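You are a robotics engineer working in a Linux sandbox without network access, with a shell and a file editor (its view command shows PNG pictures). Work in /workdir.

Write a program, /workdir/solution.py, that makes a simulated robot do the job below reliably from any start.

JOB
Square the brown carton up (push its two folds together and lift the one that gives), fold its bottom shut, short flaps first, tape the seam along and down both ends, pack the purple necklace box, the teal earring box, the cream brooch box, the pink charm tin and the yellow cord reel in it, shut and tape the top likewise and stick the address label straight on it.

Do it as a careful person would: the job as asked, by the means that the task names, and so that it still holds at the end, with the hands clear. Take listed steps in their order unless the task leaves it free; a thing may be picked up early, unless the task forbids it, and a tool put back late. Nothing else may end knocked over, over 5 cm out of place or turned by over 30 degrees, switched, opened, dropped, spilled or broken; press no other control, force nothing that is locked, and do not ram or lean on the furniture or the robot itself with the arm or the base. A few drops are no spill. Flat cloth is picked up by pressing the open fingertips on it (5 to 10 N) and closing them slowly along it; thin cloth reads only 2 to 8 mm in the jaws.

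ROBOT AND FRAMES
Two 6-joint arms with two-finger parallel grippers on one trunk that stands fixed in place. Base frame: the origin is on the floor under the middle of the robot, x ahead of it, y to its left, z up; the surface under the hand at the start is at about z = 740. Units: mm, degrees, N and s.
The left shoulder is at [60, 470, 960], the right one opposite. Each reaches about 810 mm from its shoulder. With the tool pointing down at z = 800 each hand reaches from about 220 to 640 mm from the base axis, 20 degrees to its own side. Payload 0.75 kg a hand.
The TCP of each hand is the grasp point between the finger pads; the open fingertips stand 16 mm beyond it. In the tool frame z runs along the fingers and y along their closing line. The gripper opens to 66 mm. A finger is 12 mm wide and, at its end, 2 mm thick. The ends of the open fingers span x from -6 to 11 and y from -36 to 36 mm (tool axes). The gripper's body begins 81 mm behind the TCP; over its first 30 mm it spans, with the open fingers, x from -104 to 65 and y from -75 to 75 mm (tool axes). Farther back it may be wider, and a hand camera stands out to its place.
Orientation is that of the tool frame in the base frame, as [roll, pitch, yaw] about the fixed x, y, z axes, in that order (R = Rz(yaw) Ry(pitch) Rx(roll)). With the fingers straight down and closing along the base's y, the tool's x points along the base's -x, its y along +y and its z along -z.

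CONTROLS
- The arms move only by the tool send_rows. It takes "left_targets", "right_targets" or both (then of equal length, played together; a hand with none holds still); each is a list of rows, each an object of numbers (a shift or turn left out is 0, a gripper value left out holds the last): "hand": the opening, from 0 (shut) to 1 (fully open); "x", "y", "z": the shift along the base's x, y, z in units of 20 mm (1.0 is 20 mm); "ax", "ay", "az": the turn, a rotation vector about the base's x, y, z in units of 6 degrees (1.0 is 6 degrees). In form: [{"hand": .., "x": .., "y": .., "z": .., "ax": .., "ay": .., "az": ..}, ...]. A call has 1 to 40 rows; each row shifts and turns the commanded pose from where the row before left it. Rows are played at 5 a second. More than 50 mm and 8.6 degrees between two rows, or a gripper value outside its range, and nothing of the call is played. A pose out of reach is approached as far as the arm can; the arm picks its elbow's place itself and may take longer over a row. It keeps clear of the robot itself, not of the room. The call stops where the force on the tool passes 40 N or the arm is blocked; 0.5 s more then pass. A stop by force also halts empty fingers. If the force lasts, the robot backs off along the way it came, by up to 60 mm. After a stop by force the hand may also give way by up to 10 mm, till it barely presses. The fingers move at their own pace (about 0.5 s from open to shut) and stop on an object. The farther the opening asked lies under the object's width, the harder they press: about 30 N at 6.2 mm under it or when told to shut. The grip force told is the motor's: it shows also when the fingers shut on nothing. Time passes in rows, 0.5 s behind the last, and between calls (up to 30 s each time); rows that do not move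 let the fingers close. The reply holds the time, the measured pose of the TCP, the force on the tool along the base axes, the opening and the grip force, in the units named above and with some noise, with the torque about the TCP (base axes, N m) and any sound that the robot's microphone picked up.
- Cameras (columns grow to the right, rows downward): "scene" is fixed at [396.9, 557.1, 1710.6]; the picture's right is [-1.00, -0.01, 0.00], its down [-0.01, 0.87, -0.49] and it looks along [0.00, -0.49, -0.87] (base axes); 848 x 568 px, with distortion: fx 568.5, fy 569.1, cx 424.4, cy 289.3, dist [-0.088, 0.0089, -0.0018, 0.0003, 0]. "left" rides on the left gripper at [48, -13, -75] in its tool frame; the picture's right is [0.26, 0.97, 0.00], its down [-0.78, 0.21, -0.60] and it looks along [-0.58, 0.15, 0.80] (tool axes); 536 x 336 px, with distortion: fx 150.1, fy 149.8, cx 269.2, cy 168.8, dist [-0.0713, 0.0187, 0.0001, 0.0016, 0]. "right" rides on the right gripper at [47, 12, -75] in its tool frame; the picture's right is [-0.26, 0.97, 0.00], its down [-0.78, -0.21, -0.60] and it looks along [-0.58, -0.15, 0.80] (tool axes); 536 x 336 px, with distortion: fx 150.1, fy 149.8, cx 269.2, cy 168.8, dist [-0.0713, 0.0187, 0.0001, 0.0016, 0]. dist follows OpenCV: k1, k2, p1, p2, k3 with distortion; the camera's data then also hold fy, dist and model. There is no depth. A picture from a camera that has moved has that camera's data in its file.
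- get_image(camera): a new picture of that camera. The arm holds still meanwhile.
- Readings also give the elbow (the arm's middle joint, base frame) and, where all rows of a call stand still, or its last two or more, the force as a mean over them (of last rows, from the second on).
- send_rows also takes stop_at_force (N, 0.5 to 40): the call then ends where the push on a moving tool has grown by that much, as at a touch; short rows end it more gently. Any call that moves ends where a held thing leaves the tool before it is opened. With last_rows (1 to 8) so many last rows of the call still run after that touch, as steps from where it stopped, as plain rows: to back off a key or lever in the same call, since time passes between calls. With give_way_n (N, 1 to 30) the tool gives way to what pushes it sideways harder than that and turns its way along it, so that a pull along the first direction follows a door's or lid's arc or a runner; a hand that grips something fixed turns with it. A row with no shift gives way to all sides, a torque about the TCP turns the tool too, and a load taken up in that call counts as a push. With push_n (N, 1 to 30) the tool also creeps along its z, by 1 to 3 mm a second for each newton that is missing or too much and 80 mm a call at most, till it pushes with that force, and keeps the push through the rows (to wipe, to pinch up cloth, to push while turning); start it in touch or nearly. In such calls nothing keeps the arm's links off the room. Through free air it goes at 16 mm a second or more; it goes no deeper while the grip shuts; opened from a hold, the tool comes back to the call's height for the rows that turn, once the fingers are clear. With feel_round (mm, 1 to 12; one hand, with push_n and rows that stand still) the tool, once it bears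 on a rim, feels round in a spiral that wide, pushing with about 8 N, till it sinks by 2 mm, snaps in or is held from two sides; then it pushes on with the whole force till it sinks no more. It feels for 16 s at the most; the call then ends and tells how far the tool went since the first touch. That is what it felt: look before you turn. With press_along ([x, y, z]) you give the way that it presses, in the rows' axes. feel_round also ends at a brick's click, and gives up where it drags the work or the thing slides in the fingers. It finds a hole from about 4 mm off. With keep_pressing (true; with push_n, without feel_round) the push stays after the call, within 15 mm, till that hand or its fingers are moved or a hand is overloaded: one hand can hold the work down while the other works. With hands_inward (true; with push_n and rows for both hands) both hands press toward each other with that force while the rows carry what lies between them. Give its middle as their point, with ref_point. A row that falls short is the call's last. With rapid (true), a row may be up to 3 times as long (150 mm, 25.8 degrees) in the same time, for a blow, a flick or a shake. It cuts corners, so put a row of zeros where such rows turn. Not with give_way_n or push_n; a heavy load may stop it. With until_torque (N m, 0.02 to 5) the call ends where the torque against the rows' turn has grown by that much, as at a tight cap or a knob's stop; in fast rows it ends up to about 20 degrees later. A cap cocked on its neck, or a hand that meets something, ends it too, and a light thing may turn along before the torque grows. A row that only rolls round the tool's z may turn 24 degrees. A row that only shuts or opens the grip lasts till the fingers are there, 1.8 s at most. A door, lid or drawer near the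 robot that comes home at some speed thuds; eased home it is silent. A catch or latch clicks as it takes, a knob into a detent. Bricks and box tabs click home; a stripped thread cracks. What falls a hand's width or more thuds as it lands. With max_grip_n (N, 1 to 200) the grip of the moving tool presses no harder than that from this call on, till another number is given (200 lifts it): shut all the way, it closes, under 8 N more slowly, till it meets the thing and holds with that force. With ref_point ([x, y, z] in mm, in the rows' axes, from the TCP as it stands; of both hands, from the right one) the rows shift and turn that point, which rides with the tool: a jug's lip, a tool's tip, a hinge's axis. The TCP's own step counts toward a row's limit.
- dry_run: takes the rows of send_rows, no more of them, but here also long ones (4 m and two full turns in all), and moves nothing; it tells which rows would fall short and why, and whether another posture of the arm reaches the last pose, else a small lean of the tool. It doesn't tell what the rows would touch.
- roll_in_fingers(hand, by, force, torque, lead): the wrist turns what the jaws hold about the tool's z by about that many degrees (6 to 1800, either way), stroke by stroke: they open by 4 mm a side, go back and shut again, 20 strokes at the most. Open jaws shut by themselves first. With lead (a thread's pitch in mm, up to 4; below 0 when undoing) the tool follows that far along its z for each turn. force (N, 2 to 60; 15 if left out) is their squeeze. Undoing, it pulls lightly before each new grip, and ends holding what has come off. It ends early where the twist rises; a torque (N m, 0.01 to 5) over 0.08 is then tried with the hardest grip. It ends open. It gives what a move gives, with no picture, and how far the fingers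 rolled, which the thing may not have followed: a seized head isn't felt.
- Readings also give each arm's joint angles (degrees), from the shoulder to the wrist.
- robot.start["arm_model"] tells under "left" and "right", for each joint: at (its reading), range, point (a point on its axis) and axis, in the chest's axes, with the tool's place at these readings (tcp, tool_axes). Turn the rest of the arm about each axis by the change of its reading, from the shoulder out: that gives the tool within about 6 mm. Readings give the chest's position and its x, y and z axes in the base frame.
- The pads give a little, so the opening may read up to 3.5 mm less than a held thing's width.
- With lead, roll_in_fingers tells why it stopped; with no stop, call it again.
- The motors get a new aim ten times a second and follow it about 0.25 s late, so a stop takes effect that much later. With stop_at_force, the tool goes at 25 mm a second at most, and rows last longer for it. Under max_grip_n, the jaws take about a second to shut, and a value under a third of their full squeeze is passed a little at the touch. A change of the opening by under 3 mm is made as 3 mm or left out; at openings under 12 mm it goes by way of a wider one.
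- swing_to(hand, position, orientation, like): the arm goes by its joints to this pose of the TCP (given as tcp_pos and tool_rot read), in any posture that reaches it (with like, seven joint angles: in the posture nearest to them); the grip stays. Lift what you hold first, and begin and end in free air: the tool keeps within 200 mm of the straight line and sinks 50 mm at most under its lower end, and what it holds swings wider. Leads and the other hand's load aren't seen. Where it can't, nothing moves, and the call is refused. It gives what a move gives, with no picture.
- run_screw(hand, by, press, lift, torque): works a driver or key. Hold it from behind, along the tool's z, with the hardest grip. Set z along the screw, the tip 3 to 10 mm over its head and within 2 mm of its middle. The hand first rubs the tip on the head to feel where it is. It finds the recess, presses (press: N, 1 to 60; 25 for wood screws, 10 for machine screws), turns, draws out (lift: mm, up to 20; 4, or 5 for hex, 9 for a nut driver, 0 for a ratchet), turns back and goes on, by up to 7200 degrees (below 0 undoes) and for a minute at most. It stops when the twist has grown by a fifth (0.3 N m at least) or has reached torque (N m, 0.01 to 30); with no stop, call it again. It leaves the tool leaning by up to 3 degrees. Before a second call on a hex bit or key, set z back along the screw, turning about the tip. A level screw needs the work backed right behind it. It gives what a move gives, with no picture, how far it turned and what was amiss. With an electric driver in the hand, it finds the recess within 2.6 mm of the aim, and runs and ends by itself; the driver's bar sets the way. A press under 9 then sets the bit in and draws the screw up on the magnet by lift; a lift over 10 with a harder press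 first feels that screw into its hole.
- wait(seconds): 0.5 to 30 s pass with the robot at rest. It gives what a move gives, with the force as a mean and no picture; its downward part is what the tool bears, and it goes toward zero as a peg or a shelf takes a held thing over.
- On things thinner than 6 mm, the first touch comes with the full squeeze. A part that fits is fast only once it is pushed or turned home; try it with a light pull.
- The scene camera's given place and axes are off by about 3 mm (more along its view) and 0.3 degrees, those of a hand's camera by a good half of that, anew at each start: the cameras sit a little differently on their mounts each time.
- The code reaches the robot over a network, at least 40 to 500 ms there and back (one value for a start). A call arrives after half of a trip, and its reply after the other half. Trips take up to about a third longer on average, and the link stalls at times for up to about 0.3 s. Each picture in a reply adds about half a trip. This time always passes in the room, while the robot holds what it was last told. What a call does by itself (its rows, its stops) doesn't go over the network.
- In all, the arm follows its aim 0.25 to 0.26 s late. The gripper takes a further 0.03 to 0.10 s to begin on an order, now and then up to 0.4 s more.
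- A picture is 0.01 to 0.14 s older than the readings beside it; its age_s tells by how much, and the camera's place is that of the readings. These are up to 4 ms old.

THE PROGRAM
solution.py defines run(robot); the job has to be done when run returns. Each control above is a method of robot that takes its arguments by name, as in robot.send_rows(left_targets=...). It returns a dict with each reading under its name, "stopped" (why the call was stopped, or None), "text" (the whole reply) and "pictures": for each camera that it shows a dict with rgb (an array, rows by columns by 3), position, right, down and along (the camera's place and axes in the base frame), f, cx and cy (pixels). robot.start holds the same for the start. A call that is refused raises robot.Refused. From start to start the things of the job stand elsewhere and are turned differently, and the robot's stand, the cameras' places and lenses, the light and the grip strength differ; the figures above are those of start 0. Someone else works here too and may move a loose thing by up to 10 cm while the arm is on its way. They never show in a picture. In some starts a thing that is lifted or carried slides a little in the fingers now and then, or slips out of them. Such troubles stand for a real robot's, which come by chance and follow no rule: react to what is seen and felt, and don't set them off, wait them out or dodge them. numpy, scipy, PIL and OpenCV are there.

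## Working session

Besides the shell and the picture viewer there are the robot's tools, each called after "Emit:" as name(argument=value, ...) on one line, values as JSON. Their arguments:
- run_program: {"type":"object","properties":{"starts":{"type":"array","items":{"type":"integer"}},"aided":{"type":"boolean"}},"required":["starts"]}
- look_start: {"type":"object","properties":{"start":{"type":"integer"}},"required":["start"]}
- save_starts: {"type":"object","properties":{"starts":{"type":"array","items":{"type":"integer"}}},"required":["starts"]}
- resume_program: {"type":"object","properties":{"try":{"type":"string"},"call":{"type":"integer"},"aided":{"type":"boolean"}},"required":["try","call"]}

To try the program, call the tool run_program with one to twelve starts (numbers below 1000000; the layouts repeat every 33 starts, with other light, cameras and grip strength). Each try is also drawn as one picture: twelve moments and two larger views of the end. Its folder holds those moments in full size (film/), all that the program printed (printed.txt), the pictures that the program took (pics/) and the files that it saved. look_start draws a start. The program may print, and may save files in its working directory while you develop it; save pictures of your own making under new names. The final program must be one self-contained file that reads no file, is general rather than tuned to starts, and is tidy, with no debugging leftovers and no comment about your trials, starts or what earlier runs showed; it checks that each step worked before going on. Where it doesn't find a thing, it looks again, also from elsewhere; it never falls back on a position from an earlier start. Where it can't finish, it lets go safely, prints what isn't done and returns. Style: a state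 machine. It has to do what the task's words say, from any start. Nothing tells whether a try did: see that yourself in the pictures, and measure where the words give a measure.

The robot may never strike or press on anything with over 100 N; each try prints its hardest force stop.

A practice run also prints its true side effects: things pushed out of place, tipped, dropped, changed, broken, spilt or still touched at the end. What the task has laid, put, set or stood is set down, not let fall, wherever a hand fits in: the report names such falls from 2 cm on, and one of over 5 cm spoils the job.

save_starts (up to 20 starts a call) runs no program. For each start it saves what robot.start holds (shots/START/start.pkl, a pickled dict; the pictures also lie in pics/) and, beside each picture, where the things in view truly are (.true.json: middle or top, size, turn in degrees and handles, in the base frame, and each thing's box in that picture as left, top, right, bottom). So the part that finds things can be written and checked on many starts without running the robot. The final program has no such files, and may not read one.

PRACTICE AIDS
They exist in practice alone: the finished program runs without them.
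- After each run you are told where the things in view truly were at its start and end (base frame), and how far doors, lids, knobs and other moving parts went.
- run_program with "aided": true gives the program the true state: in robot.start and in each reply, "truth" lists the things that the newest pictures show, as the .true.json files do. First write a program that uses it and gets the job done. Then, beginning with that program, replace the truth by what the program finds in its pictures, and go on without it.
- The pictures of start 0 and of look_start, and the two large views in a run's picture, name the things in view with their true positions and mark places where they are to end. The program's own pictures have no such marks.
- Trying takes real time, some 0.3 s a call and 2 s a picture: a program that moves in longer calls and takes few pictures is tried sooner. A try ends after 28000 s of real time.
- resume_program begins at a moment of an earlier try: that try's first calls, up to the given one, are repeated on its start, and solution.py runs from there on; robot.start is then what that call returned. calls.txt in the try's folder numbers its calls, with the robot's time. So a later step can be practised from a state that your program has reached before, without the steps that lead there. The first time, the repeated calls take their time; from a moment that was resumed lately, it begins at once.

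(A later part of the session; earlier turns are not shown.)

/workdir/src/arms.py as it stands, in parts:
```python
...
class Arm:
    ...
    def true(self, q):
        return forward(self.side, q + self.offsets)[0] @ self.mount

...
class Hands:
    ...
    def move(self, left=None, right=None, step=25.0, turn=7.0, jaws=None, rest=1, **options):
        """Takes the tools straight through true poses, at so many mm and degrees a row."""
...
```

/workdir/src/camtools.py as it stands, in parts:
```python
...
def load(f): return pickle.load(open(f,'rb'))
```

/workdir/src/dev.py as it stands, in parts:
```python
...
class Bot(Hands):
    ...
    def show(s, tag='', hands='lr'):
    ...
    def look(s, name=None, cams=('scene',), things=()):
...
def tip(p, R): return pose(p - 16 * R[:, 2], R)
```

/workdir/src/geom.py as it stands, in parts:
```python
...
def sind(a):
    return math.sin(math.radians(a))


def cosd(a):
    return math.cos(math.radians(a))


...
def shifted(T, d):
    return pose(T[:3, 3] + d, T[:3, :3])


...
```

```bash
cd /workdir && ls -la . src exp && cat src/geom.py
```

```text
.:
total 68
drwxr-xr-x 10 agent agent  4096 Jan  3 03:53 .
drwxr-xr-x 22 root  root   4096 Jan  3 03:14 ..
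drwxr-xr-x  2 agent agent  4096 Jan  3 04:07 exp
-rwxr-xr-x  1 agent agent   871 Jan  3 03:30 mont.py
drwxr-xr-x  2 agent agent  4096 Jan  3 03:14 pics
drwxr-xr-x 13 agent agent  4096 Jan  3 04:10 runs
drwxr-xr-x 42 agent agent  4096 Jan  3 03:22 shots
-rw-r--r--  1 agent agent   908 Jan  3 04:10 solution.py
drwxr-xr-x  3 agent agent  4096 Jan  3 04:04 src
drwxr-xr-x  3 agent agent  4096 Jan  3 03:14 start0
drwxr-xr-x  2 agent agent 20480 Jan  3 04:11 states
drwxr-xr-x  2 agent agent  4096 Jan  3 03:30 v

exp:
total 268
drwxr-xr-x  2 agent agent   4096 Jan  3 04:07 .
drwxr-xr-x 10 agent agent   4096 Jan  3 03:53 ..
-rw-r--r--  1 agent agent    668 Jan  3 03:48 a4.py
-rw-r--r--  1 agent agent    881 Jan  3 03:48 a5.py
-rw-r--r--  1 agent agent   4365 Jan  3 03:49 a6.py
-rw-r--r--  1 agent agent   2030 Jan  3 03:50 a7.py
-rw-r--r--  1 agent agent   1778 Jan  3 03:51 a8.py
-rw-r--r--  1 agent agent   1602 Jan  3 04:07 a9.py
-rw-r--r--  1 agent agent   1105 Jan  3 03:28 e1.py
-rw-r--r--  1 agent agent    689 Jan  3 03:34 e2.py
-rw-r--r--  1 agent agent    963 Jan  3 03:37 e3.py
-rw-r--r--  1 agent agent   1363 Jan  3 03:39 e4.py
-rw-r--r--  1 agent agent    908 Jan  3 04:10 e5.py
-rw-r--r--  1 agent agent   1383 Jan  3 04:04 e6.py
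-rw-r--r--  1 agent agent 210986 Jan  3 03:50 hid.pkl

src:
total 52
drwxr-xr-x  3 agent agent 4096 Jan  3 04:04 .
drwxr-xr-x 10 agent agent 4096 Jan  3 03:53 ..
drwxr-xr-x  2 agent agent 4096 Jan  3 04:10 __pycache__
-rw-r--r--  1 agent agent 8830 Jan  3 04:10 arms.py
-rw-r--r--  1 agent agent 1925 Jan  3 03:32 camtools.py
-rw-r--r--  1 agent agent 2902 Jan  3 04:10 dev.py
-rw-r--r--  1 agent agent 5495 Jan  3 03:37 dev0.py
-rw-r--r--  1 agent agent 4147 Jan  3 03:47 geom.py
-rw-r--r--  1 agent agent 3056 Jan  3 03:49 vision0.py
import math
import numpy as np
import cv2
from scipy.spatial.transform import Rotation

X, Y, Z = np.eye(3)


def vec(*a):
    return np.array(a, float)


def unit(v):
    v = np.asarray(v, float)
    return v / np.linalg.norm(v)


def sind(a):
    return math.sin(math.radians(a))


def cosd(a):
    return math.cos(math.radians(a))


def wrap(a, period=360.0):
    return (a + period / 2) % period - period / 2


def heading(v):
    return math.degrees(math.atan2(v[1], v[0]))


def from_rotvec(v):
    """Rotation matrix of a rotation vector given in degrees."""
    return cv2.Rodrigues(np.radians(np.asarray(v, float)))[0]


def to_rotvec(R):
    return np.degrees(Rotation.from_matrix(R).as_rotvec())


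def rot(axis, deg):
    return from_rotvec(unit(axis) * deg)


def pose(p=(0, 0, 0), R=None):
    T = np.eye(4)
    T[:3, 3] = p
    if R is not None:
        T[:3, :3] = R
    return T


def inv(T):
    return pose(-T[:3, :3].T @ T[:3, 3], T[:3, :3].T)


def apply(T, p):
    return np.asarray(p, float) @ T[:3, :3].T + T[:3, 3]


def shifted(T, d):
    return pose(T[:3, 3] + d, T[:3, :3])


def turn_about(point, axis, deg):
    """The motion that turns space about a line."""
    R = rot(axis, deg)
    point = np.asarray(point, float)
    return pose(point - R @ point, R)


def aim(z, x=None, y=None):
    """Tool axes with the fingers along z and the tool's x (or y) as near as can be to the one given."""
    z = unit(z)
    if y is None:
        y = unit(np.cross(z, x))
    else:
        y = unit(np.asarray(y, float) - z * np.dot(y, z))
    return np.column_stack([np.cross(y, z), y, z])


def gap(A, B):
    """Distance and angle between two poses."""
    return np.linalg.norm(B[:3, 3] - A[:3, 3]), np.linalg.norm(to_rotvec(B[:3, :3] @ A[:3, :3].T))


def blend(A, B, s):
    R = from_rotvec(s * to_rotvec(B[:3, :3] @ A[:3, :3].T)) @ A[:3, :3]
    return pose(A[:3, 3] + s * (B[:3, 3] - A[:3, 3]), R)


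# ---------------------------------------------------------------- arm kinematics

SIDE = {"left": 1.0, "right": -1.0}
JOINT_LO = vec(-175, -104, 2, -175, -105, -175)
JOINT_HI = vec(175, 70, 178, 175, 126, 175)
UPPER, FORE, HAND = math.hypot(60, 300), 300.0, 200.0
UPPER_LEAN = math.degrees(math.atan2(60, 300))
TOOL_AT_ZERO = np.array([[0, 0, 1], [0, 1, 0], [-1, 0, 0]], float)


def shoulder(side):
    return vec(60, 470 * SIDE[side], 960)


def forward(side, q):
    """Tool pose, elbow and wrist for six joint angles."""
    m = -SIDE[side]
    R = rot(Z, m * q[0]) @ rot(Y, q[1])
    elbow = shoulder(side) + R @ vec(60, 0, 300)
    R = R @ rot(Y, q[2] - 90)
    wrist = elbow + FORE * R[:, 0]
    R = R @ rot(X, m * q[3]) @ rot(Y, q[4]) @ rot(X, m * q[5])
    return pose(wrist + HAND * R[:, 0], R @ TOOL_AT_ZERO), elbow, wrist


def inverse(side, T):
    """The elbow-up joint solutions for a tool pose (one for each wrist posture)."""
    m = -SIDE[side]
    w = T[:3, 3] - HAND * T[:3, 2] - shoulder(side)
    d = np.linalg.norm(w)
    if not 60 < d < UPPER + FORE:
        return []
    yaw = heading(w)
    lift = math.degrees(math.acos((UPPER ** 2 + d * d - FORE ** 2) / (2 * UPPER * d)))
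    inner = math.degrees(math.acos((UPPER ** 2 + FORE ** 2 - d * d) / (2 * UPPER * FORE)))
    q1 = 90 - math.degrees(math.asin(w[2] / d)) - lift - UPPER_LEAN
    q2 = 180 - inner + UPPER_LEAN
    M = (rot(Z, yaw) @ rot(Y, q1 + q2 - 90)).T @ T[:3, :3] @ TOOL_AT_ZERO.T
    b = math.degrees(math.acos(np.clip(M[0, 0], -1, 1)))
    a = math.degrees(math.atan2(M[1, 0], -M[2, 0]))
    c = math.degrees(math.atan2(M[0, 1], M[0, 2]))
    return [vec(m * yaw, q1, q2, m * a, b, m * c), vec(m * yaw, q1, q2, wrap(m * a + 180), -b, wrap(m * c + 180))]


def jacobian(side, q):
    """Tool twist (mm, degrees) for one degree of each joint."""
    m = -SIDE[side]
    T, elbow, wrist = forward(side, q)
    pitch = rot(Z, m * q[0]) @ Y
    fore = unit(wrist - elbow)
    axes = [m * Z, pitch, pitch, m * fore, rot(fore, m * q[3]) @ pitch, m * T[:3, 2]]
    points = [shoulder(side), shoulder(side), elbow, wrist, wrist, wrist]
    return np.array([np.r_[np.radians(np.cross(a, T[:3, 3] - p)), a] for a, p in zip(axes, points)]).T
```

```bash
cd /workdir && cat src/arms.py src/dev.py exp/e5.py
```

```text
from geom import *

# ---------------------------------------------------------------- arms

FRICTION = vec(0.15, 0.42, 0.05, 0.15, 0.22, 0.2)      # degrees by which a moving joint trails its aim
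LOAD_FRICTION = vec(0, 0.09, 0.13, 0, 0, 0)            # and per N m of its load
SAG = vec(0, 0.16, 0.12, 0.45, 0.3, 0)                 # degrees per N m of gravity
OPEN = 66.0


class Trouble(Exception):
    """A step did not work."""


def gravity(side, q):
    """Rough torque (N m) that the arm's own weight puts on each joint."""
    T, elbow, wrist = forward(side, q)
    axes = jacobian(side, q)[3:].T
    s = shoulder(side)
    masses = [((s + elbow) / 2, 0.8, 1), ((elbow + wrist) / 2, 0.9, 2), (wrist + T[:3, 2] * 90 - T[:3, 0] * 15, 0.9, 5)]
    return np.array([sum(axes[j] @ np.cross((c - p) / 1000, -9.81 * m * Z) for c, m, last in masses if j <= last)
                     for j, p in enumerate([s, s, elbow, wrist, wrist, wrist])])


class Arm:
    """One arm: turns true poses of the tool into commands, and its readings into true poses."""

    def __init__(self, side, reply):
        self.side = side
        self.offsets = np.zeros(6)
        self.mount = np.eye(4)
        self.read(reply)
        self.opening = OPEN
        self.drift = np.zeros(6)
        self.command = forward(side, self.q - SAG * gravity(side, self.q))[0]
        self.aimed = self.q.copy()
        self.lost = False

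    def read(self, reply):
        s = self.side
        self.raw = pose(reply[s + "_tcp_pos"], Rotation.from_euler("xyz", reply[s + "_tool_rot"], degrees=True).as_matrix())
        self.q = np.delete(np.array(reply[s + "_joint angles"], float), 2)
        self.force = np.array(reply.get(s + "_mean force", reply[s + "_force"]), float)
        self.torque = np.array(reply[s + "_torque"], float)
        self.jaws = reply[s + "_finger_gap"]
        self.squeeze = reply[s + "_gripper_force"]

    def true(self, q):
        return forward(self.side, q + self.offsets)[0] @ self.mount

    @property
    def at(self):
        """Where the tool truly is."""
        return self.true(self.q) @ inv(forward(self.side, self.q)[0]) @ self.raw

    @property
    def goal(self):
        """Where the tool was last sent."""
        return self.true(self.aimed)

    def solve(self, T, near=None):
        """Joint readings that put the tool at a true pose; None if it is out of reach."""
        near = self.aimed if near is None else near
        found = [q - self.offsets for q in inverse(self.side, T @ inv(self.mount))]
        if not found:
            return None
        q = min(found, key=lambda q: np.abs(q - near).sum())
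        return q if np.all(q > JOINT_LO + [1, 1, 12, 1, 1, 1]) and np.all(q < JOINT_HI - 1.5) else None

    def plan(self, joints, lag=1.0):
        """Commands for a run of joint readings, with friction and sag allowed for."""
        out, last, drift = [], self.aimed, self.drift
        for q in joints:
            drift = np.clip(drift + (q - last) / 0.2, -1, 1)
            g = gravity(self.side, q)
            out.append((forward(self.side, q + lag * drift * (FRICTION + LOAD_FRICTION * np.abs(g)) - SAG * g)[0], q, drift))
            last = q
        return out

    def halted(self, way, reason):
        """A touch leaves the command on its way, as far as the tool got; other stops make it the measured pose."""
        if "measured one" in reason:
            self.command = self.raw.copy()
        else:
            fine = [blend(A, B, s) for A, B in zip(way, way[1:]) for s in np.linspace(0, 1, 8)]
            lead = way[0][:3, 3] - forward(self.side, self.aimed)[0][:3, 3]
            ahead = unit(way[-1][:3, 3] - way[0][:3, 3] + 1e-9)
            here = shifted(self.raw, lead - ahead * (lead @ ahead))
            self.command = min(fine, key=lambda T: np.dot(gap(T, here), (1, 0.5)))
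        self.aimed = self.q.copy()
        self.lost = True

    def resync(self):
        """In free air, what the tool is off its aim tells how far the robot's command has strayed."""
        aimed = forward(self.side, self.aimed)[0]
        self.command = pose(self.command[:3, 3] + self.raw[:3, 3] - aimed[:3, 3],
                            self.command[:3, :3] @ aimed[:3, :3].T @ self.raw[:3, :3])
        self.aimed = self.q.copy()
        self.lost = False


class Hands:
    """Moves one or both arms along true poses."""

    def __init__(self, robot):
        self.robot = robot
        self.reply = robot.start
        self.arm = {side: Arm(side, robot.start) for side in SIDE}

    def call(self, name, **arguments):
        reply = getattr(self.robot, name)(**arguments)
        if "t" in reply:
            self.reply = reply
            for arm in self.arm.values():
                arm.read(reply)
        return reply

    def play(self, joints, jaws, lag=1.0, **options):
        """Plays runs of joint readings. Gives the reason if the robot stopped."""
        plans = {s: self.arm[s].plan(run, lag) for s, run in joints.items()}
        steps = {s: [] for s in plans}
        last = {s: self.arm[s].command for s in plans}
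        for i in range(len(next(iter(plans.values())))):
            n = max(max(d / 48, a / 8.4) for d, a in (gap(last[s], plans[s][i][0]) for s in plans))
            n = max(1, math.ceil(n))
            for s in plans:
                steps[s] += [(blend(last[s], plans[s][i][0], (k + 1) / n),) + plans[s][i][1:] for k in range(n)]
                last[s] = plans[s][i][0]
        for s, opening in jaws.items():
            self.arm[s].opening = opening
        count = len(next(iter(steps.values())))
        size = math.ceil(count / math.ceil(count / 40))
        for i in range(0, count, size):
            ways = {s: [self.arm[s].command] + [step[0] for step in steps[s][i:i + size]] for s in steps}
            rows = {s + "_targets": [self.row(A, B, jaws.get(s)) for A, B in zip(w, w[1:])] for s, w in ways.items()}
            reply = self.call("send_rows", **rows, **options)
            for s in steps:
                arm = self.arm[s]
                if reply["stopped"]:
                    arm.halted(ways[s], reply["stopped"])
                else:
                    arm.command, arm.aimed, arm.drift = steps[s][i:i + size][-1]
                    arm.lost |= "push_n" in options or "give_way_n" in options
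            if reply["stopped"]:
                return reply["stopped"]
        return None

    @staticmethod
    def row(A, B, opening):
        shift = (B[:3, 3] - A[:3, 3]) / 20
        turn = to_rotvec(B[:3, :3] @ A[:3, :3].T) / 6
        row = dict(zip(("x", "y", "z", "ax", "ay", "az"), (round(float(v), 5) for v in (*shift, *turn))))
        if opening is not None:
            row["hand"] = float(np.clip(opening / OPEN, 0, 1))
        return row

    def move(self, left=None, right=None, step=25.0, turn=7.0, jaws=None, rest=1, **options):
        """Takes the tools straight through true poses, at so many mm and degrees a row."""
        jaws = jaws or {}
        ways = {s: w if isinstance(w, list) else [w] for s, w in (("left", left), ("right", right)) if w is not None}
        here = {s: self.arm[s].goal for s in {*ways, *jaws}}
        joints = {s: [self.arm[s].aimed] for s in here}
        for i in range(max([len(w) for w in ways.values()], default=0)):
            there = {s: ways[s][min(i, len(ways[s]) - 1)] if s in ways else here[s] for s in here}
            n = max(1, math.ceil(max(max(d / step, a / turn) for d, a in (gap(here[s], there[s]) for s in here)) - 1e-6))
            for s in here:
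                for k in range(n):
                    T = blend(here[s], there[s], (k + 1) / n)
                    q = self.arm[s].solve(T, joints[s][-1])
                    if q is None:
                        raise Trouble(f"the {s} hand cannot reach {np.round(T[:3, 3])}")
                    joints[s].append(q)
            here = there
        return self.play({s: run[1:] + run[-1:] * rest for s, run in joints.items()}, jaws, **options)

    def grip(self, left=None, right=None, rest=3, **options):
        jaws = {s: v for s, v in (("left", left), ("right", right)) if v is not None}
        return self.move(jaws=jaws, rest=rest, **options)

    def free(self, left=None, right=None, within=2.5, **options):
        """A move through free air that ends on the pose."""
        ways = {s: w if isinstance(w, list) else [w] for s, w in (("left", left), ("right", right)) if w is not None}
        for attempt in range(3):
            stopped = self.move(**ways, **options)
            if stopped:
                return stopped
            ways = {s: w[-1:] for s, w in ways.items() if gap(self.arm[s].at, w[-1])[0] > within or self.arm[s].lost}
            if not ways or attempt == 2:
                return None
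            for s in ways:
                self.arm[s].resync()
"""Development helpers: resumable state, truth, printing."""
import pickle, os, time, json, sys
from arms import *
from vision0 import *
np.set_printoptions(precision=1, suppress=True, linewidth=200)
CAL = {0: dict(left=([-0.5,-0.4,0.4,2.0,-0.6,0.8],[-2.2,-0.4,1.5,-0.6,-0.3,-2.2]), right=([-1.1,0,0.1,3.2,-1.2,0.5],[3.7,1.9,-1.5,-0.3,-0.8,1.2]))}
def key(r):
    return '/workdir/states/%s_%s_%s.pkl' % (r['t'], '_'.join(map(str, r['left_tcp_pos'])), '_'.join(map(str, r['right_tcp_pos'])))
class Bot(Hands):
    def __init__(s, robot):
        super().__init__(robot); s.mem = {}; s.n = 0; s.truth = {}
        if robot.start['t'] > 0:
            st = pickle.load(open(key(robot.start), 'rb')); s.arm = st['arm']; s.mem = st['mem']; s.n = st['n']
        else:
            for h, (o, m) in CAL[0].items():
                s.arm[h].offsets = np.array(o, float); s.arm[h].mount = pose(m[:3], from_rotvec(m[3:]))
        s.L = s.arm['left']; s.R = s.arm['right']
    def call(s, name, **kw):
        s.n += 1
        return super().call(name, **kw)
    def play(s, *a, **kw):
        r = super().play(*a, **kw)
        if r: print('STOP', r[:90])
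        pickle.dump(dict(arm=s.arm, mem=s.mem, n=s.n), open(key(s.reply), 'wb'))
        s.last = s.n
        return r
    def pic(s, cam, name=None):
        r = s.call('get_image', camera=cam); p = r['pictures'][cam]
        s.truth = {t['name']: t for t in r.get('truth', [])}
        if name:
            cv2.imwrite(name + '.png', p['rgb'][..., ::-1])
            pickle.dump(dict(pic=p, truth=r.get('truth'), r={k: v for k, v in s.reply.items() if k != 'pictures'}, arm=s.arm), open(name + '.pkl', 'wb'))
        return p
    def show(s, tag='', hands='lr'):
        out = f'[{s.n}] {tag}'
        for h in SIDE:
            if h[0] not in hands: continue
            a = s.arm[h]; T = a.at; G = a.goal
            f = lambda v: ','.join('%.0f' % x for x in v)
            out += f' | {h[0].upper()} p={f(T[:3,3])} e={f(T[:3,3]-G[:3,3])} r={f(to_rotvec(T[:3,:3]@G[:3,:3].T))} F={f(a.force)} j={a.jaws:.0f}'
        print(out)
        snd = [l for l in s.reply['text'].split('\n') if not l.startswith(('left_', 'right_', 'chest', 't:', 'stops so', 'stopped')) and 'allow a turn' not in l]
        if snd: print('   ', snd)
    def look(s, name=None, cams=('scene',), things=()):
        for c in cams: s.pic(c, name and name + '_' + c[0])
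        out = []
        for k, t in s.truth.items():
            if k == 'brown carton': out.insert(0, f"body {np.int32(t['centre'])} yaw {t['yaw']} tilt {t['tilt']}")
            elif 'carton' in k and 'now' in t:
                out.append(''.join(w[0] for w in k[13:].split()[:2]) + f"={t['now']:.0f}")
            elif any(n in k for n in things): out.append(str({a: b for a, b in t.items() if a not in ('size',)}))
        print('   ', name, ' '.join(out))
def tip(p, R): return pose(p - 16 * R[:, 2], R)
import sys; sys.path.insert(0,'/workdir/src')
from dev import *
def run(robot):
    b=Bot(robot)
    c=vec(484,89,740); A=rot(Z,93)@X; H=np.cross(A,Z)
    def hand(sign,phi): # points along sign*A and down
        z=sign*A*cosd(phi)-Z*sind(phi); return aim(z,x=-sign*A-Z)
    RL=hand(-1,75); RR=hand(1,70)
    pl=c+A*126; pr=c-A*278
    b.move(left=tip(pl+Z*80,RL),right=tip(pr+Z*80,RR))
    b.move(left=tip(pl+Z*15,RL),right=tip(pr+Z*15,RR),step=20); b.show()
    b.move(left=tip(pl+Z*2,RL),right=tip(pr+Z*2,RR),step=3,rest=2); b.show()
    for d in (10,20,26):
        b.move(right=tip(pr+Z*2+A*d,RR),left=tip(pl+Z*2-A*d/6,RL),step=3,rest=2); b.show(d)
    b.look('a',('left','right','scene'))
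    hinge=c-A*110+Z*2
    for a0,a1 in ((0,8),(8,15),(15,30),(30,45)):
        b.move(right=[tip(hinge+(142+a/8)*(-A*cosd(a)+Z*sind(a)),RR) for a in np.linspace(a0,a1,5)[1:]],step=6); b.show(); b.look(f's_{a1}')
```

```bash
cd /workdir && cat src/vision0.py mont.py && python3 -c "
import json
d=json.load(open('shots/0/pics/000_scene.true.json')) if __import__('os').path.exists('shots/0/pics/000_scene.true.json') else None
print(json.dumps(d)[:6000])
"; ls shots/0 shots/0/pics start0 start0/pics
```

```text
from geom import *

FINGER = np.array([[x, y, z] for z, xs, ys in ((16, (-4, 9), (0, 2)), (-36, (-27, 23), (3, 24)), (-75, (-27, 23), (5, 26)))
                   for x in xs for y in ys], float)


def finger_points(opening):
    return [(FINGER + [0, opening / 2, 0]) * [1, s, 1] for s in (1, -1)]


class View:
    """One picture with its lens, its place and the pixels that the robot hides."""

    def __init__(self, picture):
        self.rgb = np.ascontiguousarray(picture["rgb"], np.uint8)
        self.f = vec(picture["f"], picture.get("fy", picture["f"]))
        self.c = vec(picture["cx"], picture["cy"])
        self.dist = np.array(picture.get("dist", np.zeros(5)), float)
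        u, _, vt = np.linalg.svd(np.column_stack([picture["right"], picture["down"], picture["along"]]))
        self.T = pose(picture["position"], u @ vt)
        self.h, self.w = self.rgb.shape[:2]
        self.free = np.ones((self.h, self.w), np.uint8)
        self.lab = cv2.GaussianBlur(cv2.cvtColor(self.rgb.astype(np.float32) / 255, cv2.COLOR_RGB2Lab), (0, 0), 0.6)

    def project(self, P, T=None):
        Q = apply(inv(self.T if T is None else T), P)
        z = np.maximum(Q[..., 2], 1.0)
        x, y = Q[..., 0] / z, Q[..., 1] / z
        k1, k2, p1, p2, k3 = self.dist
        r = np.minimum(x * x + y * y, 5.0)
        g = 1 + r * (k1 + r * (k2 + r * k3))
        return np.stack([x * g + 2 * p1 * x * y + p2 * (r + 2 * x * x), y * g + p1 * (r + 2 * y * y) + 2 * p2 * x * y], -1) * self.f + self.c

    def rays(self, uv, T=None):
        K = np.array([[self.f[0], 0, self.c[0]], [0, self.f[1], self.c[1]], [0, 0, 1]])
        n = cv2.undistortPointsIter(np.asarray(uv, float).reshape(-1, 1, 2), K, self.dist, None, None, (3, 40, 1e-8))
        return np.column_stack([n.reshape(-1, 2), np.ones(len(n))]) @ (self.T if T is None else T)[:3, :3].T

    def on_level(self, uv, z):
        d = self.rays(uv)
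        return self.T[:3, 3] + d * ((z - self.T[2, 3]) / d[:, 2])[:, None]

    def sees(self, uv, margin=3):
        u, v = np.round(np.clip(uv, -1e4, 1e4)).astype(int).T
        ok = (u >= margin) & (v >= margin) & (u < self.w - margin) & (v < self.h - margin)
        ok[ok] = self.free[v[ok], u[ok]] > 0
        return ok

    def sample(self, uv, image=None):
        uv = np.asarray(uv, np.float32)
        flat = uv.reshape(-1, uv.shape[-2], 2)
        out = cv2.remap(self.lab if image is None else image, flat[..., 0], flat[..., 1], cv2.INTER_LINEAR, borderMode=cv2.BORDER_REPLICATE)
        return out.reshape(uv.shape[:-1] + out.shape[2:])

    def profiles(self, uv, normal, reach, step=0.5):
        """Colour gradient across each edge point, from -reach to reach pixels."""
        s = np.arange(-reach - 1, reach + 1 + step / 2, step)
        along = normal[:, ::-1] * [1, -1]
        line = uv[:, None] + normal[:, None] * s[None, :, None]
        colour = sum(self.sample(line + along[:, None] * k) for k in (-2, -1, 0, 1, 2)) / 5
        k = int(round(1 / step))
        return s[k:-k], (colour[:, 2 * k:] - colour[:, :-2 * k]) / 2
#!/usr/bin/env python3
"""mont.py out cols scale file[:x0,y0,x1,y1] ..."""
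import sys, cv2, numpy as np, os
out, cols, sc = sys.argv[1], int(sys.argv[2]), float(sys.argv[3])
ims=[]
for f in sys.argv[4:]:
    crop=None
    if ':' in f: f,c=f.split(':'); crop=list(map(int,c.split(',')))
    im=cv2.imread(f)
    if im is None: print('missing',f); continue
    if crop: im=im[crop[1]:crop[3],crop[0]:crop[2]]
    im=cv2.resize(im,None,fx=sc,fy=sc,interpolation=cv2.INTER_CUBIC if sc>=1 else cv2.INTER_AREA)
    cv2.putText(im,os.path.basename(f)[:-4],(4,14),0,0.5,(0,255,255),1)
    ims.append(im)
h=max(i.shape[0] for i in ims); w=max(i.shape[1] for i in ims)
rows=(len(ims)+cols-1)//cols
W=np.zeros((rows*h,cols*w,3),np.uint8)
for k,im in enumerate(ims): W[(k//cols)*h:(k//cols)*h+im.shape[0],(k%cols)*w:(k%cols)*w+im.shape[1]]=im
cv2.imwrite('/workdir/v/'+out+'.png',W)
{"time_s": 0.0, "things": [{"name": "brown carton", "centre": [484.0, 89.0, 742.0], "size": [220.0, 101.0, 4.0], "yaw": -87.0, "tilt": 0, "foot_top_z": [740.0, 743.0], "box": [350, 376, 407, 381]}, {"name": "purple necklace box", "centre": [355.0, 327.0, 765.0], "size": [125.0, 50.0, 28.0], "yaw": 92.0, "tilt": 0, "foot_top_z": [751.0, 779.0], "box": [432, 408, 466, 487]}, {"name": "teal earring box", "centre": [459.0, 288.0, 767.0], "size": [52.0, 46.0, 32.0], "yaw": 92.0, "tilt": 0, "foot_top_z": [751.0, 783.0], "box": [373, 406, 401, 440]}, {"name": "cream brooch box", "centre": [451.0, 381.0, 766.0], "size": [56.0, 50.0, 30.0], "yaw": 92.0, "tilt": 0, "foot_top_z": [751.0, 781.0], "box": [374, 461, 405, 498]}, {"name": "pink charm tin", "centre": [558.0, 296.0, 768.0], "size": [48.0, 48.0, 35.0], "yaw": 95.0, "tilt": 0, "foot_top_z": [751.0, 786.0], "box": [313, 411, 343, 444]}, {"name": "yellow cord reel", "centre": [551.0, 390.0, 769.0], "size": [46.0, 46.0, 36.0], "yaw": 95.0, "tilt":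 0, "foot_top_z": [751.0, 787.0], "box": [312, 467, 344, 501]}, {"name": "address label", "centre": [405.0, -452.0, 815.0], "size": [76.0, 114.0, 0.0], "yaw": -93.0, "tilt": 0, "foot_top_z": [814.0, 816.0], "box": [397, 82, 449, 107]}, {"name": "brown carton back bottom flap", "centre": [402.0, -65.0, 751.0], "handles": [[374.0, -102.0, 751.0]], "moves": "turns", "axis": [0.04, -1.0, 0.0], "pivot": [440.0, -63.0, 751.0], "now": 0.0, "shut_open": [90.0, 0.0], "box": [402, 210, 443, 280]}, {"name": "brown carton back wall", "centre": [491.0, -61.0, 751.0], "moves": "turns", "axis": [-1.0, -0.04, 0.0], "pivot": [496.0, -171.0, 749.0], "now": 178.0, "shut_open": [90.0, 0.0], "box": [351, 209, 404, 305]}, {"name": "brown carton front bottom flap", "centre": [396.0, 85.0, 742.0], "handles": [[364.0, 119.0, 742.0]], "moves": "turns", "axis": [-0.04, 1.0, 0.0], "pivot": [434.0, 86.0, 742.0], "now": 0.0, "shut_open": [90.0, 0.0], "box": [406, 304, 448, 377]}, {"name": "brown carton left bottom flap", "centre": [398.0, 120.0, 748.0], "handles": [[369.0, 95.0, 749.0]], "moves": "turns", "axis": [0.04, -1.0, 0.03], "pivot": [436.0, 122.0, 748.0], "now": 0.0, "shut_open": [90.0, 0.0], "box": [403, 304, 446, 376]}, {"name": "brown carton back top flap", "centre": [580.0, -57.0, 751.0], "handles": [[610.0, -56.0, 751.0]], "moves": "turns", "axis": [-0.04, 1.0, 0.0], "pivot": [542.0, -59.0, 751.0], "now": 0.0, "shut_open": [90.0, 0.0], "box": [312, 213, 354, 304]}, {"name": "brown carton left wall", "centre": [483.0, 124.0, 748.0], "moves": "turns", "axis": [-1.0, -0.04, 0.0], "pivot": [486.0, 49.0, 749.0], "now": 2.0, "shut_open": [90.0, 0.0], "box": [352, 302, 405, 380]}, {"name": "red tape gun", "centre": [450.0, -293.0, 769.0], "size": [307.0, 125.0, 58.0], "yaw": -3.0, "tilt": 0, "foot_top_z":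 [740.0, 798.0], "handles": [[356.0, -305.0, 769.0]], "box": [333, 128, 472, 190]}, {"name": "grey project board", "centre": [460.0, 336.0, 745.0], "size": [190.0, 300.0, 11.0], "yaw": 95.0, "tilt": 0, "foot_top_z": [740.0, 751.0], "box": [294, 395, 482, 521]}, {"name": "brown carton front top flap", "centre": [573.0, 92.0, 742.0], "handles": [[603.0, 94.0, 742.0]], "moves": "turns", "axis": [0.04, -1.0, 0.0], "pivot": [535.0, 91.0, 742.0], "now": 0.0, "shut_open": [90.0, 0.0], "box": [308, 303, 352, 380]}]}
shots/0:
pics
start.pkl

shots/0/pics:
000_left.json
000_left.png
000_left.true.json
000_right.json
000_right.png
000_right.true.json
000_scene.json
000_scene.png
000_scene.true.json

start0:
pics

start0/pics:
000_left.json
000_left.png
000_right.json
000_right.png
000_scene.json
000_scene.png
```

View /workdir/start0/pics/000_scene.png

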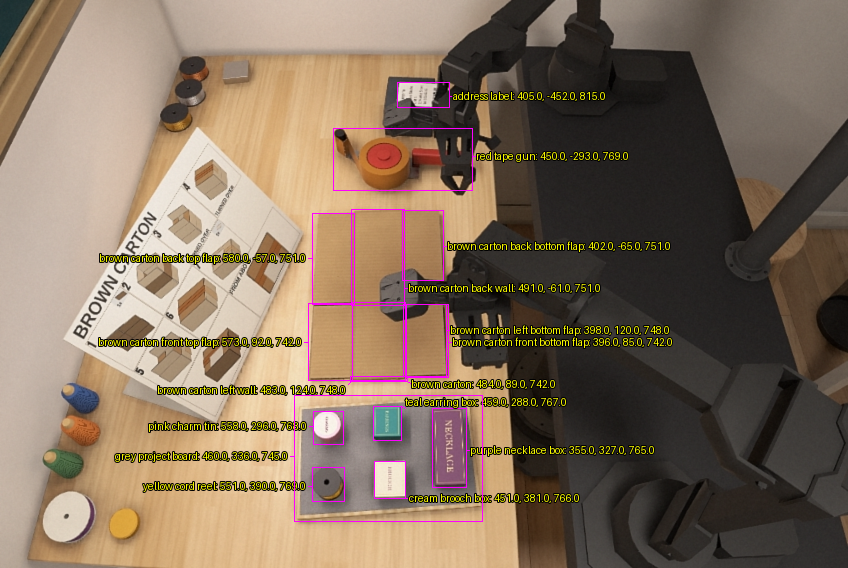

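```bash
cd /workdir && cat > solution.py <<'EOF'
import sys; sys.path.insert(0,'/workdir/src')
from dev import *
def run(robot):
    b=Bot(robot)
    c=vec(484,89,740); A=rot(Z,93)@X; H=np.cross(A,Z)
    def hand(sign,phi): # points along sign*A and down
        z=sign*A*cosd(phi)-Z*sind(phi); return aim(z,x=-sign*A-Z)
    RL=hand(-1,75); RR=hand(1,70)
    pl=c+A*124; pr=c-A*278
    b.move(left=tip(pl+Z*80,RL),right=tip(pr+Z*80,RR))
    b.move(left=tip(pl+Z*15,RL),right=tip(pr+Z*15,RR),step=20); b.show()
    b.move(left=tip(pl+Z*3,RL),right=tip(pr+Z*3,RR),step=3,rest=2); b.show()
    for d in (20,26,30,34,38):
        b.move(right=tip(pr+Z*3+A*d,RR),left=tip(pl+Z*3-A*d/4,RL),step=3,rest=2); b.show(d)
        b.look('a%d'%d)
    b.look('a',('left','right','scene'))
    hinge=c-A*110+Z*3
    for a0,a1 in ((0,8),(8,15),(15,30),(30,45)):
        b.move(right=[tip(hinge+(130+a/4)*(-A*cosd(a)+Z*sind(a)),RR) for a in np.linspace(a0,a1,5)[1:]],step=6); b.show(); b.look(f's_{a1}')
EOF
```

```text
(no output)
```

Emit:
run_program(starts=[0], aided=true)

```text
start 0: the program ran to its end; ended at 32 s after 24 calls; force stops 0; side effects: order carton is still touched; order carton right is still touched; order carton left is still touched; picture: runs/012_start0/film.png
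truly, at the start (base frame, mm): brown carton middle [484.0, 89.0, 742.0], turned -87.0 degrees; purple necklace box middle [355.0, 327.0, 765.0], turned 92.0 degrees; teal earring box middle [459.0, 288.0, 767.0], turned 92.0 degrees; cream brooch box middle [451.0, 381.0, 766.0], turned 92.0 degrees; pink charm tin middle [558.0, 296.0, 768.0], turned 95.0 degrees; yellow cord reel middle [551.0, 390.0, 769.0], turned 95.0 degrees; address label middle [405.0, -452.0, 815.0], turned -93.0 degrees; brown carton back bottom flap middle [402.0, -65.0, 751.0], turned to 0.0 degrees (shut 90.0, open 0.0); brown carton back wall middle [491.0, -61.0, 751.0], turned to 178.0 degrees (shut 90.0, open 0.0); brown carton front bottom flap middle [396.0, 85.0, 742.0], turned to 0.0 degrees (shut 90.0, open 0.0); brown carton left bottom flap middle [398.0, 120.0, 748.0], turned to 0.0 degrees (shut 90.0, open 0.0); brown carton back top flap middle [580.0, -57.0, 751.0], turned to 0.0 degrees (shut 90.0, open 0.0); brown carton left wall middle [483.0, 124.0, 748.0], turned to 2.0 degrees (shut 90.0, open 0.0); red tape gun middle [450.0, -293.0, 769.0], turned -3.0 degrees; grey project board middle [460.0, 336.0, 745.0], turned 95.0 degrees; brown carton front top flap middle [573.0, 92.0, 742.0], turned to 0.0 degrees (shut 90.0, open 0.0)
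truly, at the end (base frame, mm): brown carton middle [486.0, 107.0, 771.0], turned -86.0 degrees; purple necklace box middle [355.0, 327.0, 765.0], turned 92.0 degrees; brown carton inside top [441.0, 124.0, 845.0], turned -86.0 degrees; teal earring box middle [459.0, 288.0, 767.0], turned 92.0 degrees; cream brooch box middle [451.0, 381.0, 766.0], turned 92.0 degrees; pink charm tin middle [558.0, 296.0, 768.0], turned 95.0 degrees; yellow cord reel middle [551.0, 390.0, 769.0], turned 95.0 degrees; address label middle [405.0, -452.0, 815.0], turned -93.0 degrees; brown carton left wall middle [484.0, 142.0, 768.0], turned to 2.0 degrees (shut 90.0, open 0.0); brown carton right wall middle [499.0, -71.0, 823.0], turned to 2.0 degrees (shut 90.0, open 0.0); brown carton left top flap middle [569.0, 148.0, 768.0], turned to 0.0 degrees (shut 90.0, open 0.0); brown carton left bottom flap middle [399.0, 136.0, 768.0], turned to 0.0 degrees (shut 90.0, open 0.0); grey project board middle [460.0, 336.0, 745.0], turned 95.0 degrees; brown carton right top flap middle [583.0, -65.0, 823.0], turned to -0.0 degrees (shut 90.0, open 0.0); brown carton back wall middle [496.0, -35.0, 820.0], turned to 178.0 degrees (shut 90.0, open 0.0); brown carton right bottom flap middle [414.0, -76.0, 824.0], turned to -0.0 degrees (shut 90.0, open 0.0)
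truly, parts that move: brown carton back bottom flap turns from 90 (shut) to 0 (open) degrees: 0 at the start, 0 to 0 on the way, 0 at the end; brown carton back wall turns from 90 (shut) to 0 (open) degrees: 178 at the start, 178 to 178 on the way, 178 at the end; brown carton front bottom flap turns from 90 (shut) to 0 (open) degrees: 0 at the start, 0 to 0 on the way, 0 at the end; brown carton left bottom flap turns from 90 (shut) to 0 (open) degrees: 0 at the start, 0 to 0 on the way, 0 at the end; brown carton back top flap turns from 90 (shut) to 0 (open) degrees: 0 at the start, 0 to 0 on the way, 0 at the end; brown carton left wall turns from 90 (shut) to 0 (open) degrees: 2 at the start, 2 to 2 on the way, 2 at the end; brown carton front top flap turns from 90 (shut) to 0 (open) degrees: 0 at the start, 0 to 0 on the way, 0 at the end; brown carton left top flap turns from 90 (shut) to 0 (open) degrees: 0 at the start, 0 to 0 on the way, 0 at the end
[2]  | L p=476,218,769 e=-1,1,-2 r=0,-0,0 F=4,-2,5 j=66 | R p=498,-197,766 e=-0,-3,-4 r=-1,-0,-1 F=2,0,5 j=66
[3]  | L p=476,218,758 e=-1,1,-0 r=0,-0,0 F=-2,1,10 j=65 | R p=498,-197,757 e=-1,-3,-1 r=-0,-0,0 F=-5,-5,10 j=66
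[4] 20 | L p=480,215,758 e=2,3,-0 r=0,-0,1 F=-13,10,8 j=66 | R p=501,-179,757 e=3,-5,-1 r=-1,-1,-0 F=-15,-12,8 j=66
    a20 lw=2 bw=178 lt=0 lb=0 bt=0 bb=0 ft=0
[6] 26 | L p=479,214,758 e=2,3,-0 r=0,-0,1 F=-12,10,8 j=66 | R p=502,-172,757 e=4,-4,-1 r=-0,-1,-0 F=-14,-11,7 j=66
    a26 lw=2 bw=178 lt=0 lb=0 bt=0 bb=0 ft=0
[8] 30 | L p=480,213,758 e=2,4,-0 r=0,-0,1 F=-15,12,7 j=66 | R p=501,-169,757 e=4,-5,-1 r=-0,-1,-0 F=-14,-12,6 j=66
    a30 lw=2 lt=0 bw=178 lb=0 bt=0 ft=0 fb=0
[10] 34 | L p=481,213,758 e=3,5,-0 r=1,-0,0 F=-14,13,8 j=66 | R p=502,-169,757 e=5,-9,-1 r=-1,-1,-0 F=-15,-15,8 j=66
    a34 lw=2 lt=0 bw=178 lb=0 ft=0 bt=0 bb=0
[12] 38 | L p=481,213,758 e=4,6,-0 r=1,-0,0 F=-14,14,8 j=66 | R p=503,-169,757 e=6,-12,-1 r=-1,-0,-0 F=-18,-20,10 j=66
    a38 lw=2 lt=0 bw=178 lb=0 ft=0 bt=0 bb=0
    a body [484 102 742] yaw -87.0 tilt 0 lw=2 rw=2 lt=0 rt=-0 bw=178 lb=0 rb=-0
[17]  | L p=482,213,758 e=4,6,-0 r=1,-0,0 F=-14,13,7 j=66 | R p=503,-168,770 e=6,-11,-6 r=-1,-1,-0 F=15,1,-9 j=66
    s_8 body [485 102 746] yaw -87.0 tilt 2 lw=2 rw=2 lt=0 rt=-0 bw=178 lb=0 rb=-0
[19]  | L p=482,214,758 e=4,6,-0 r=1,-0,0 F=-14,14,9 j=66 | R p=503,-166,787 e=6,-11,-6 r=-1,-0,-0 F=12,-1,-7 j=66
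    s_15 body [484 102 751] yaw -87.0 tilt 5 lw=2 rw=2 lt=0 rt=-0 bw=178 lb=0 rb=-0
[21]  | L p=482,214,758 e=4,6,-0 r=1,-0,0 F=-13,14,8 j=66 | R p=504,-161,821 e=8,-16,-5 r=-1,-1,-0 F=0,-10,-8 j=66
    s_30 body [485 104 761] yaw -87.0 tilt 10 lw=2 rw=2 lt=0 lb=0 rt=-0 bw=178 rb=-0
[23]  | L p=482,215,758 e=5,7,-0 r=1,-0,1 F=-13,14,9 j=66 | R p=509,-152,856 e=14,-26,-2 r=-2,-1,0 F=-2,-19,-4 j=66
    s_45 body [486 107 771] yaw -86.0 tilt 16 lw=2 rw=2 lt=0 lb=0 rt=-0 bw=178 rb=-0
```

```bash
cd /workdir && cat > solution.py <<'EOF'
import sys; sys.path.insert(0,'/workdir/src')
from dev import *
def run(robot):
    b=Bot(robot)
    c=vec(484,89,740); A=rot(Z,93)@X; H=np.cross(A,Z)
    for k in range(8):
        r=b.move(right=shifted(b.R.goal,A*4),left=shifted(b.L.goal,-A*3),step=2,rest=2); b.show(k)
        b.look('a%d'%k)
        if r: break
    b.look('a',('left','right','scene'))
EOF
```

```text
(no output)
```

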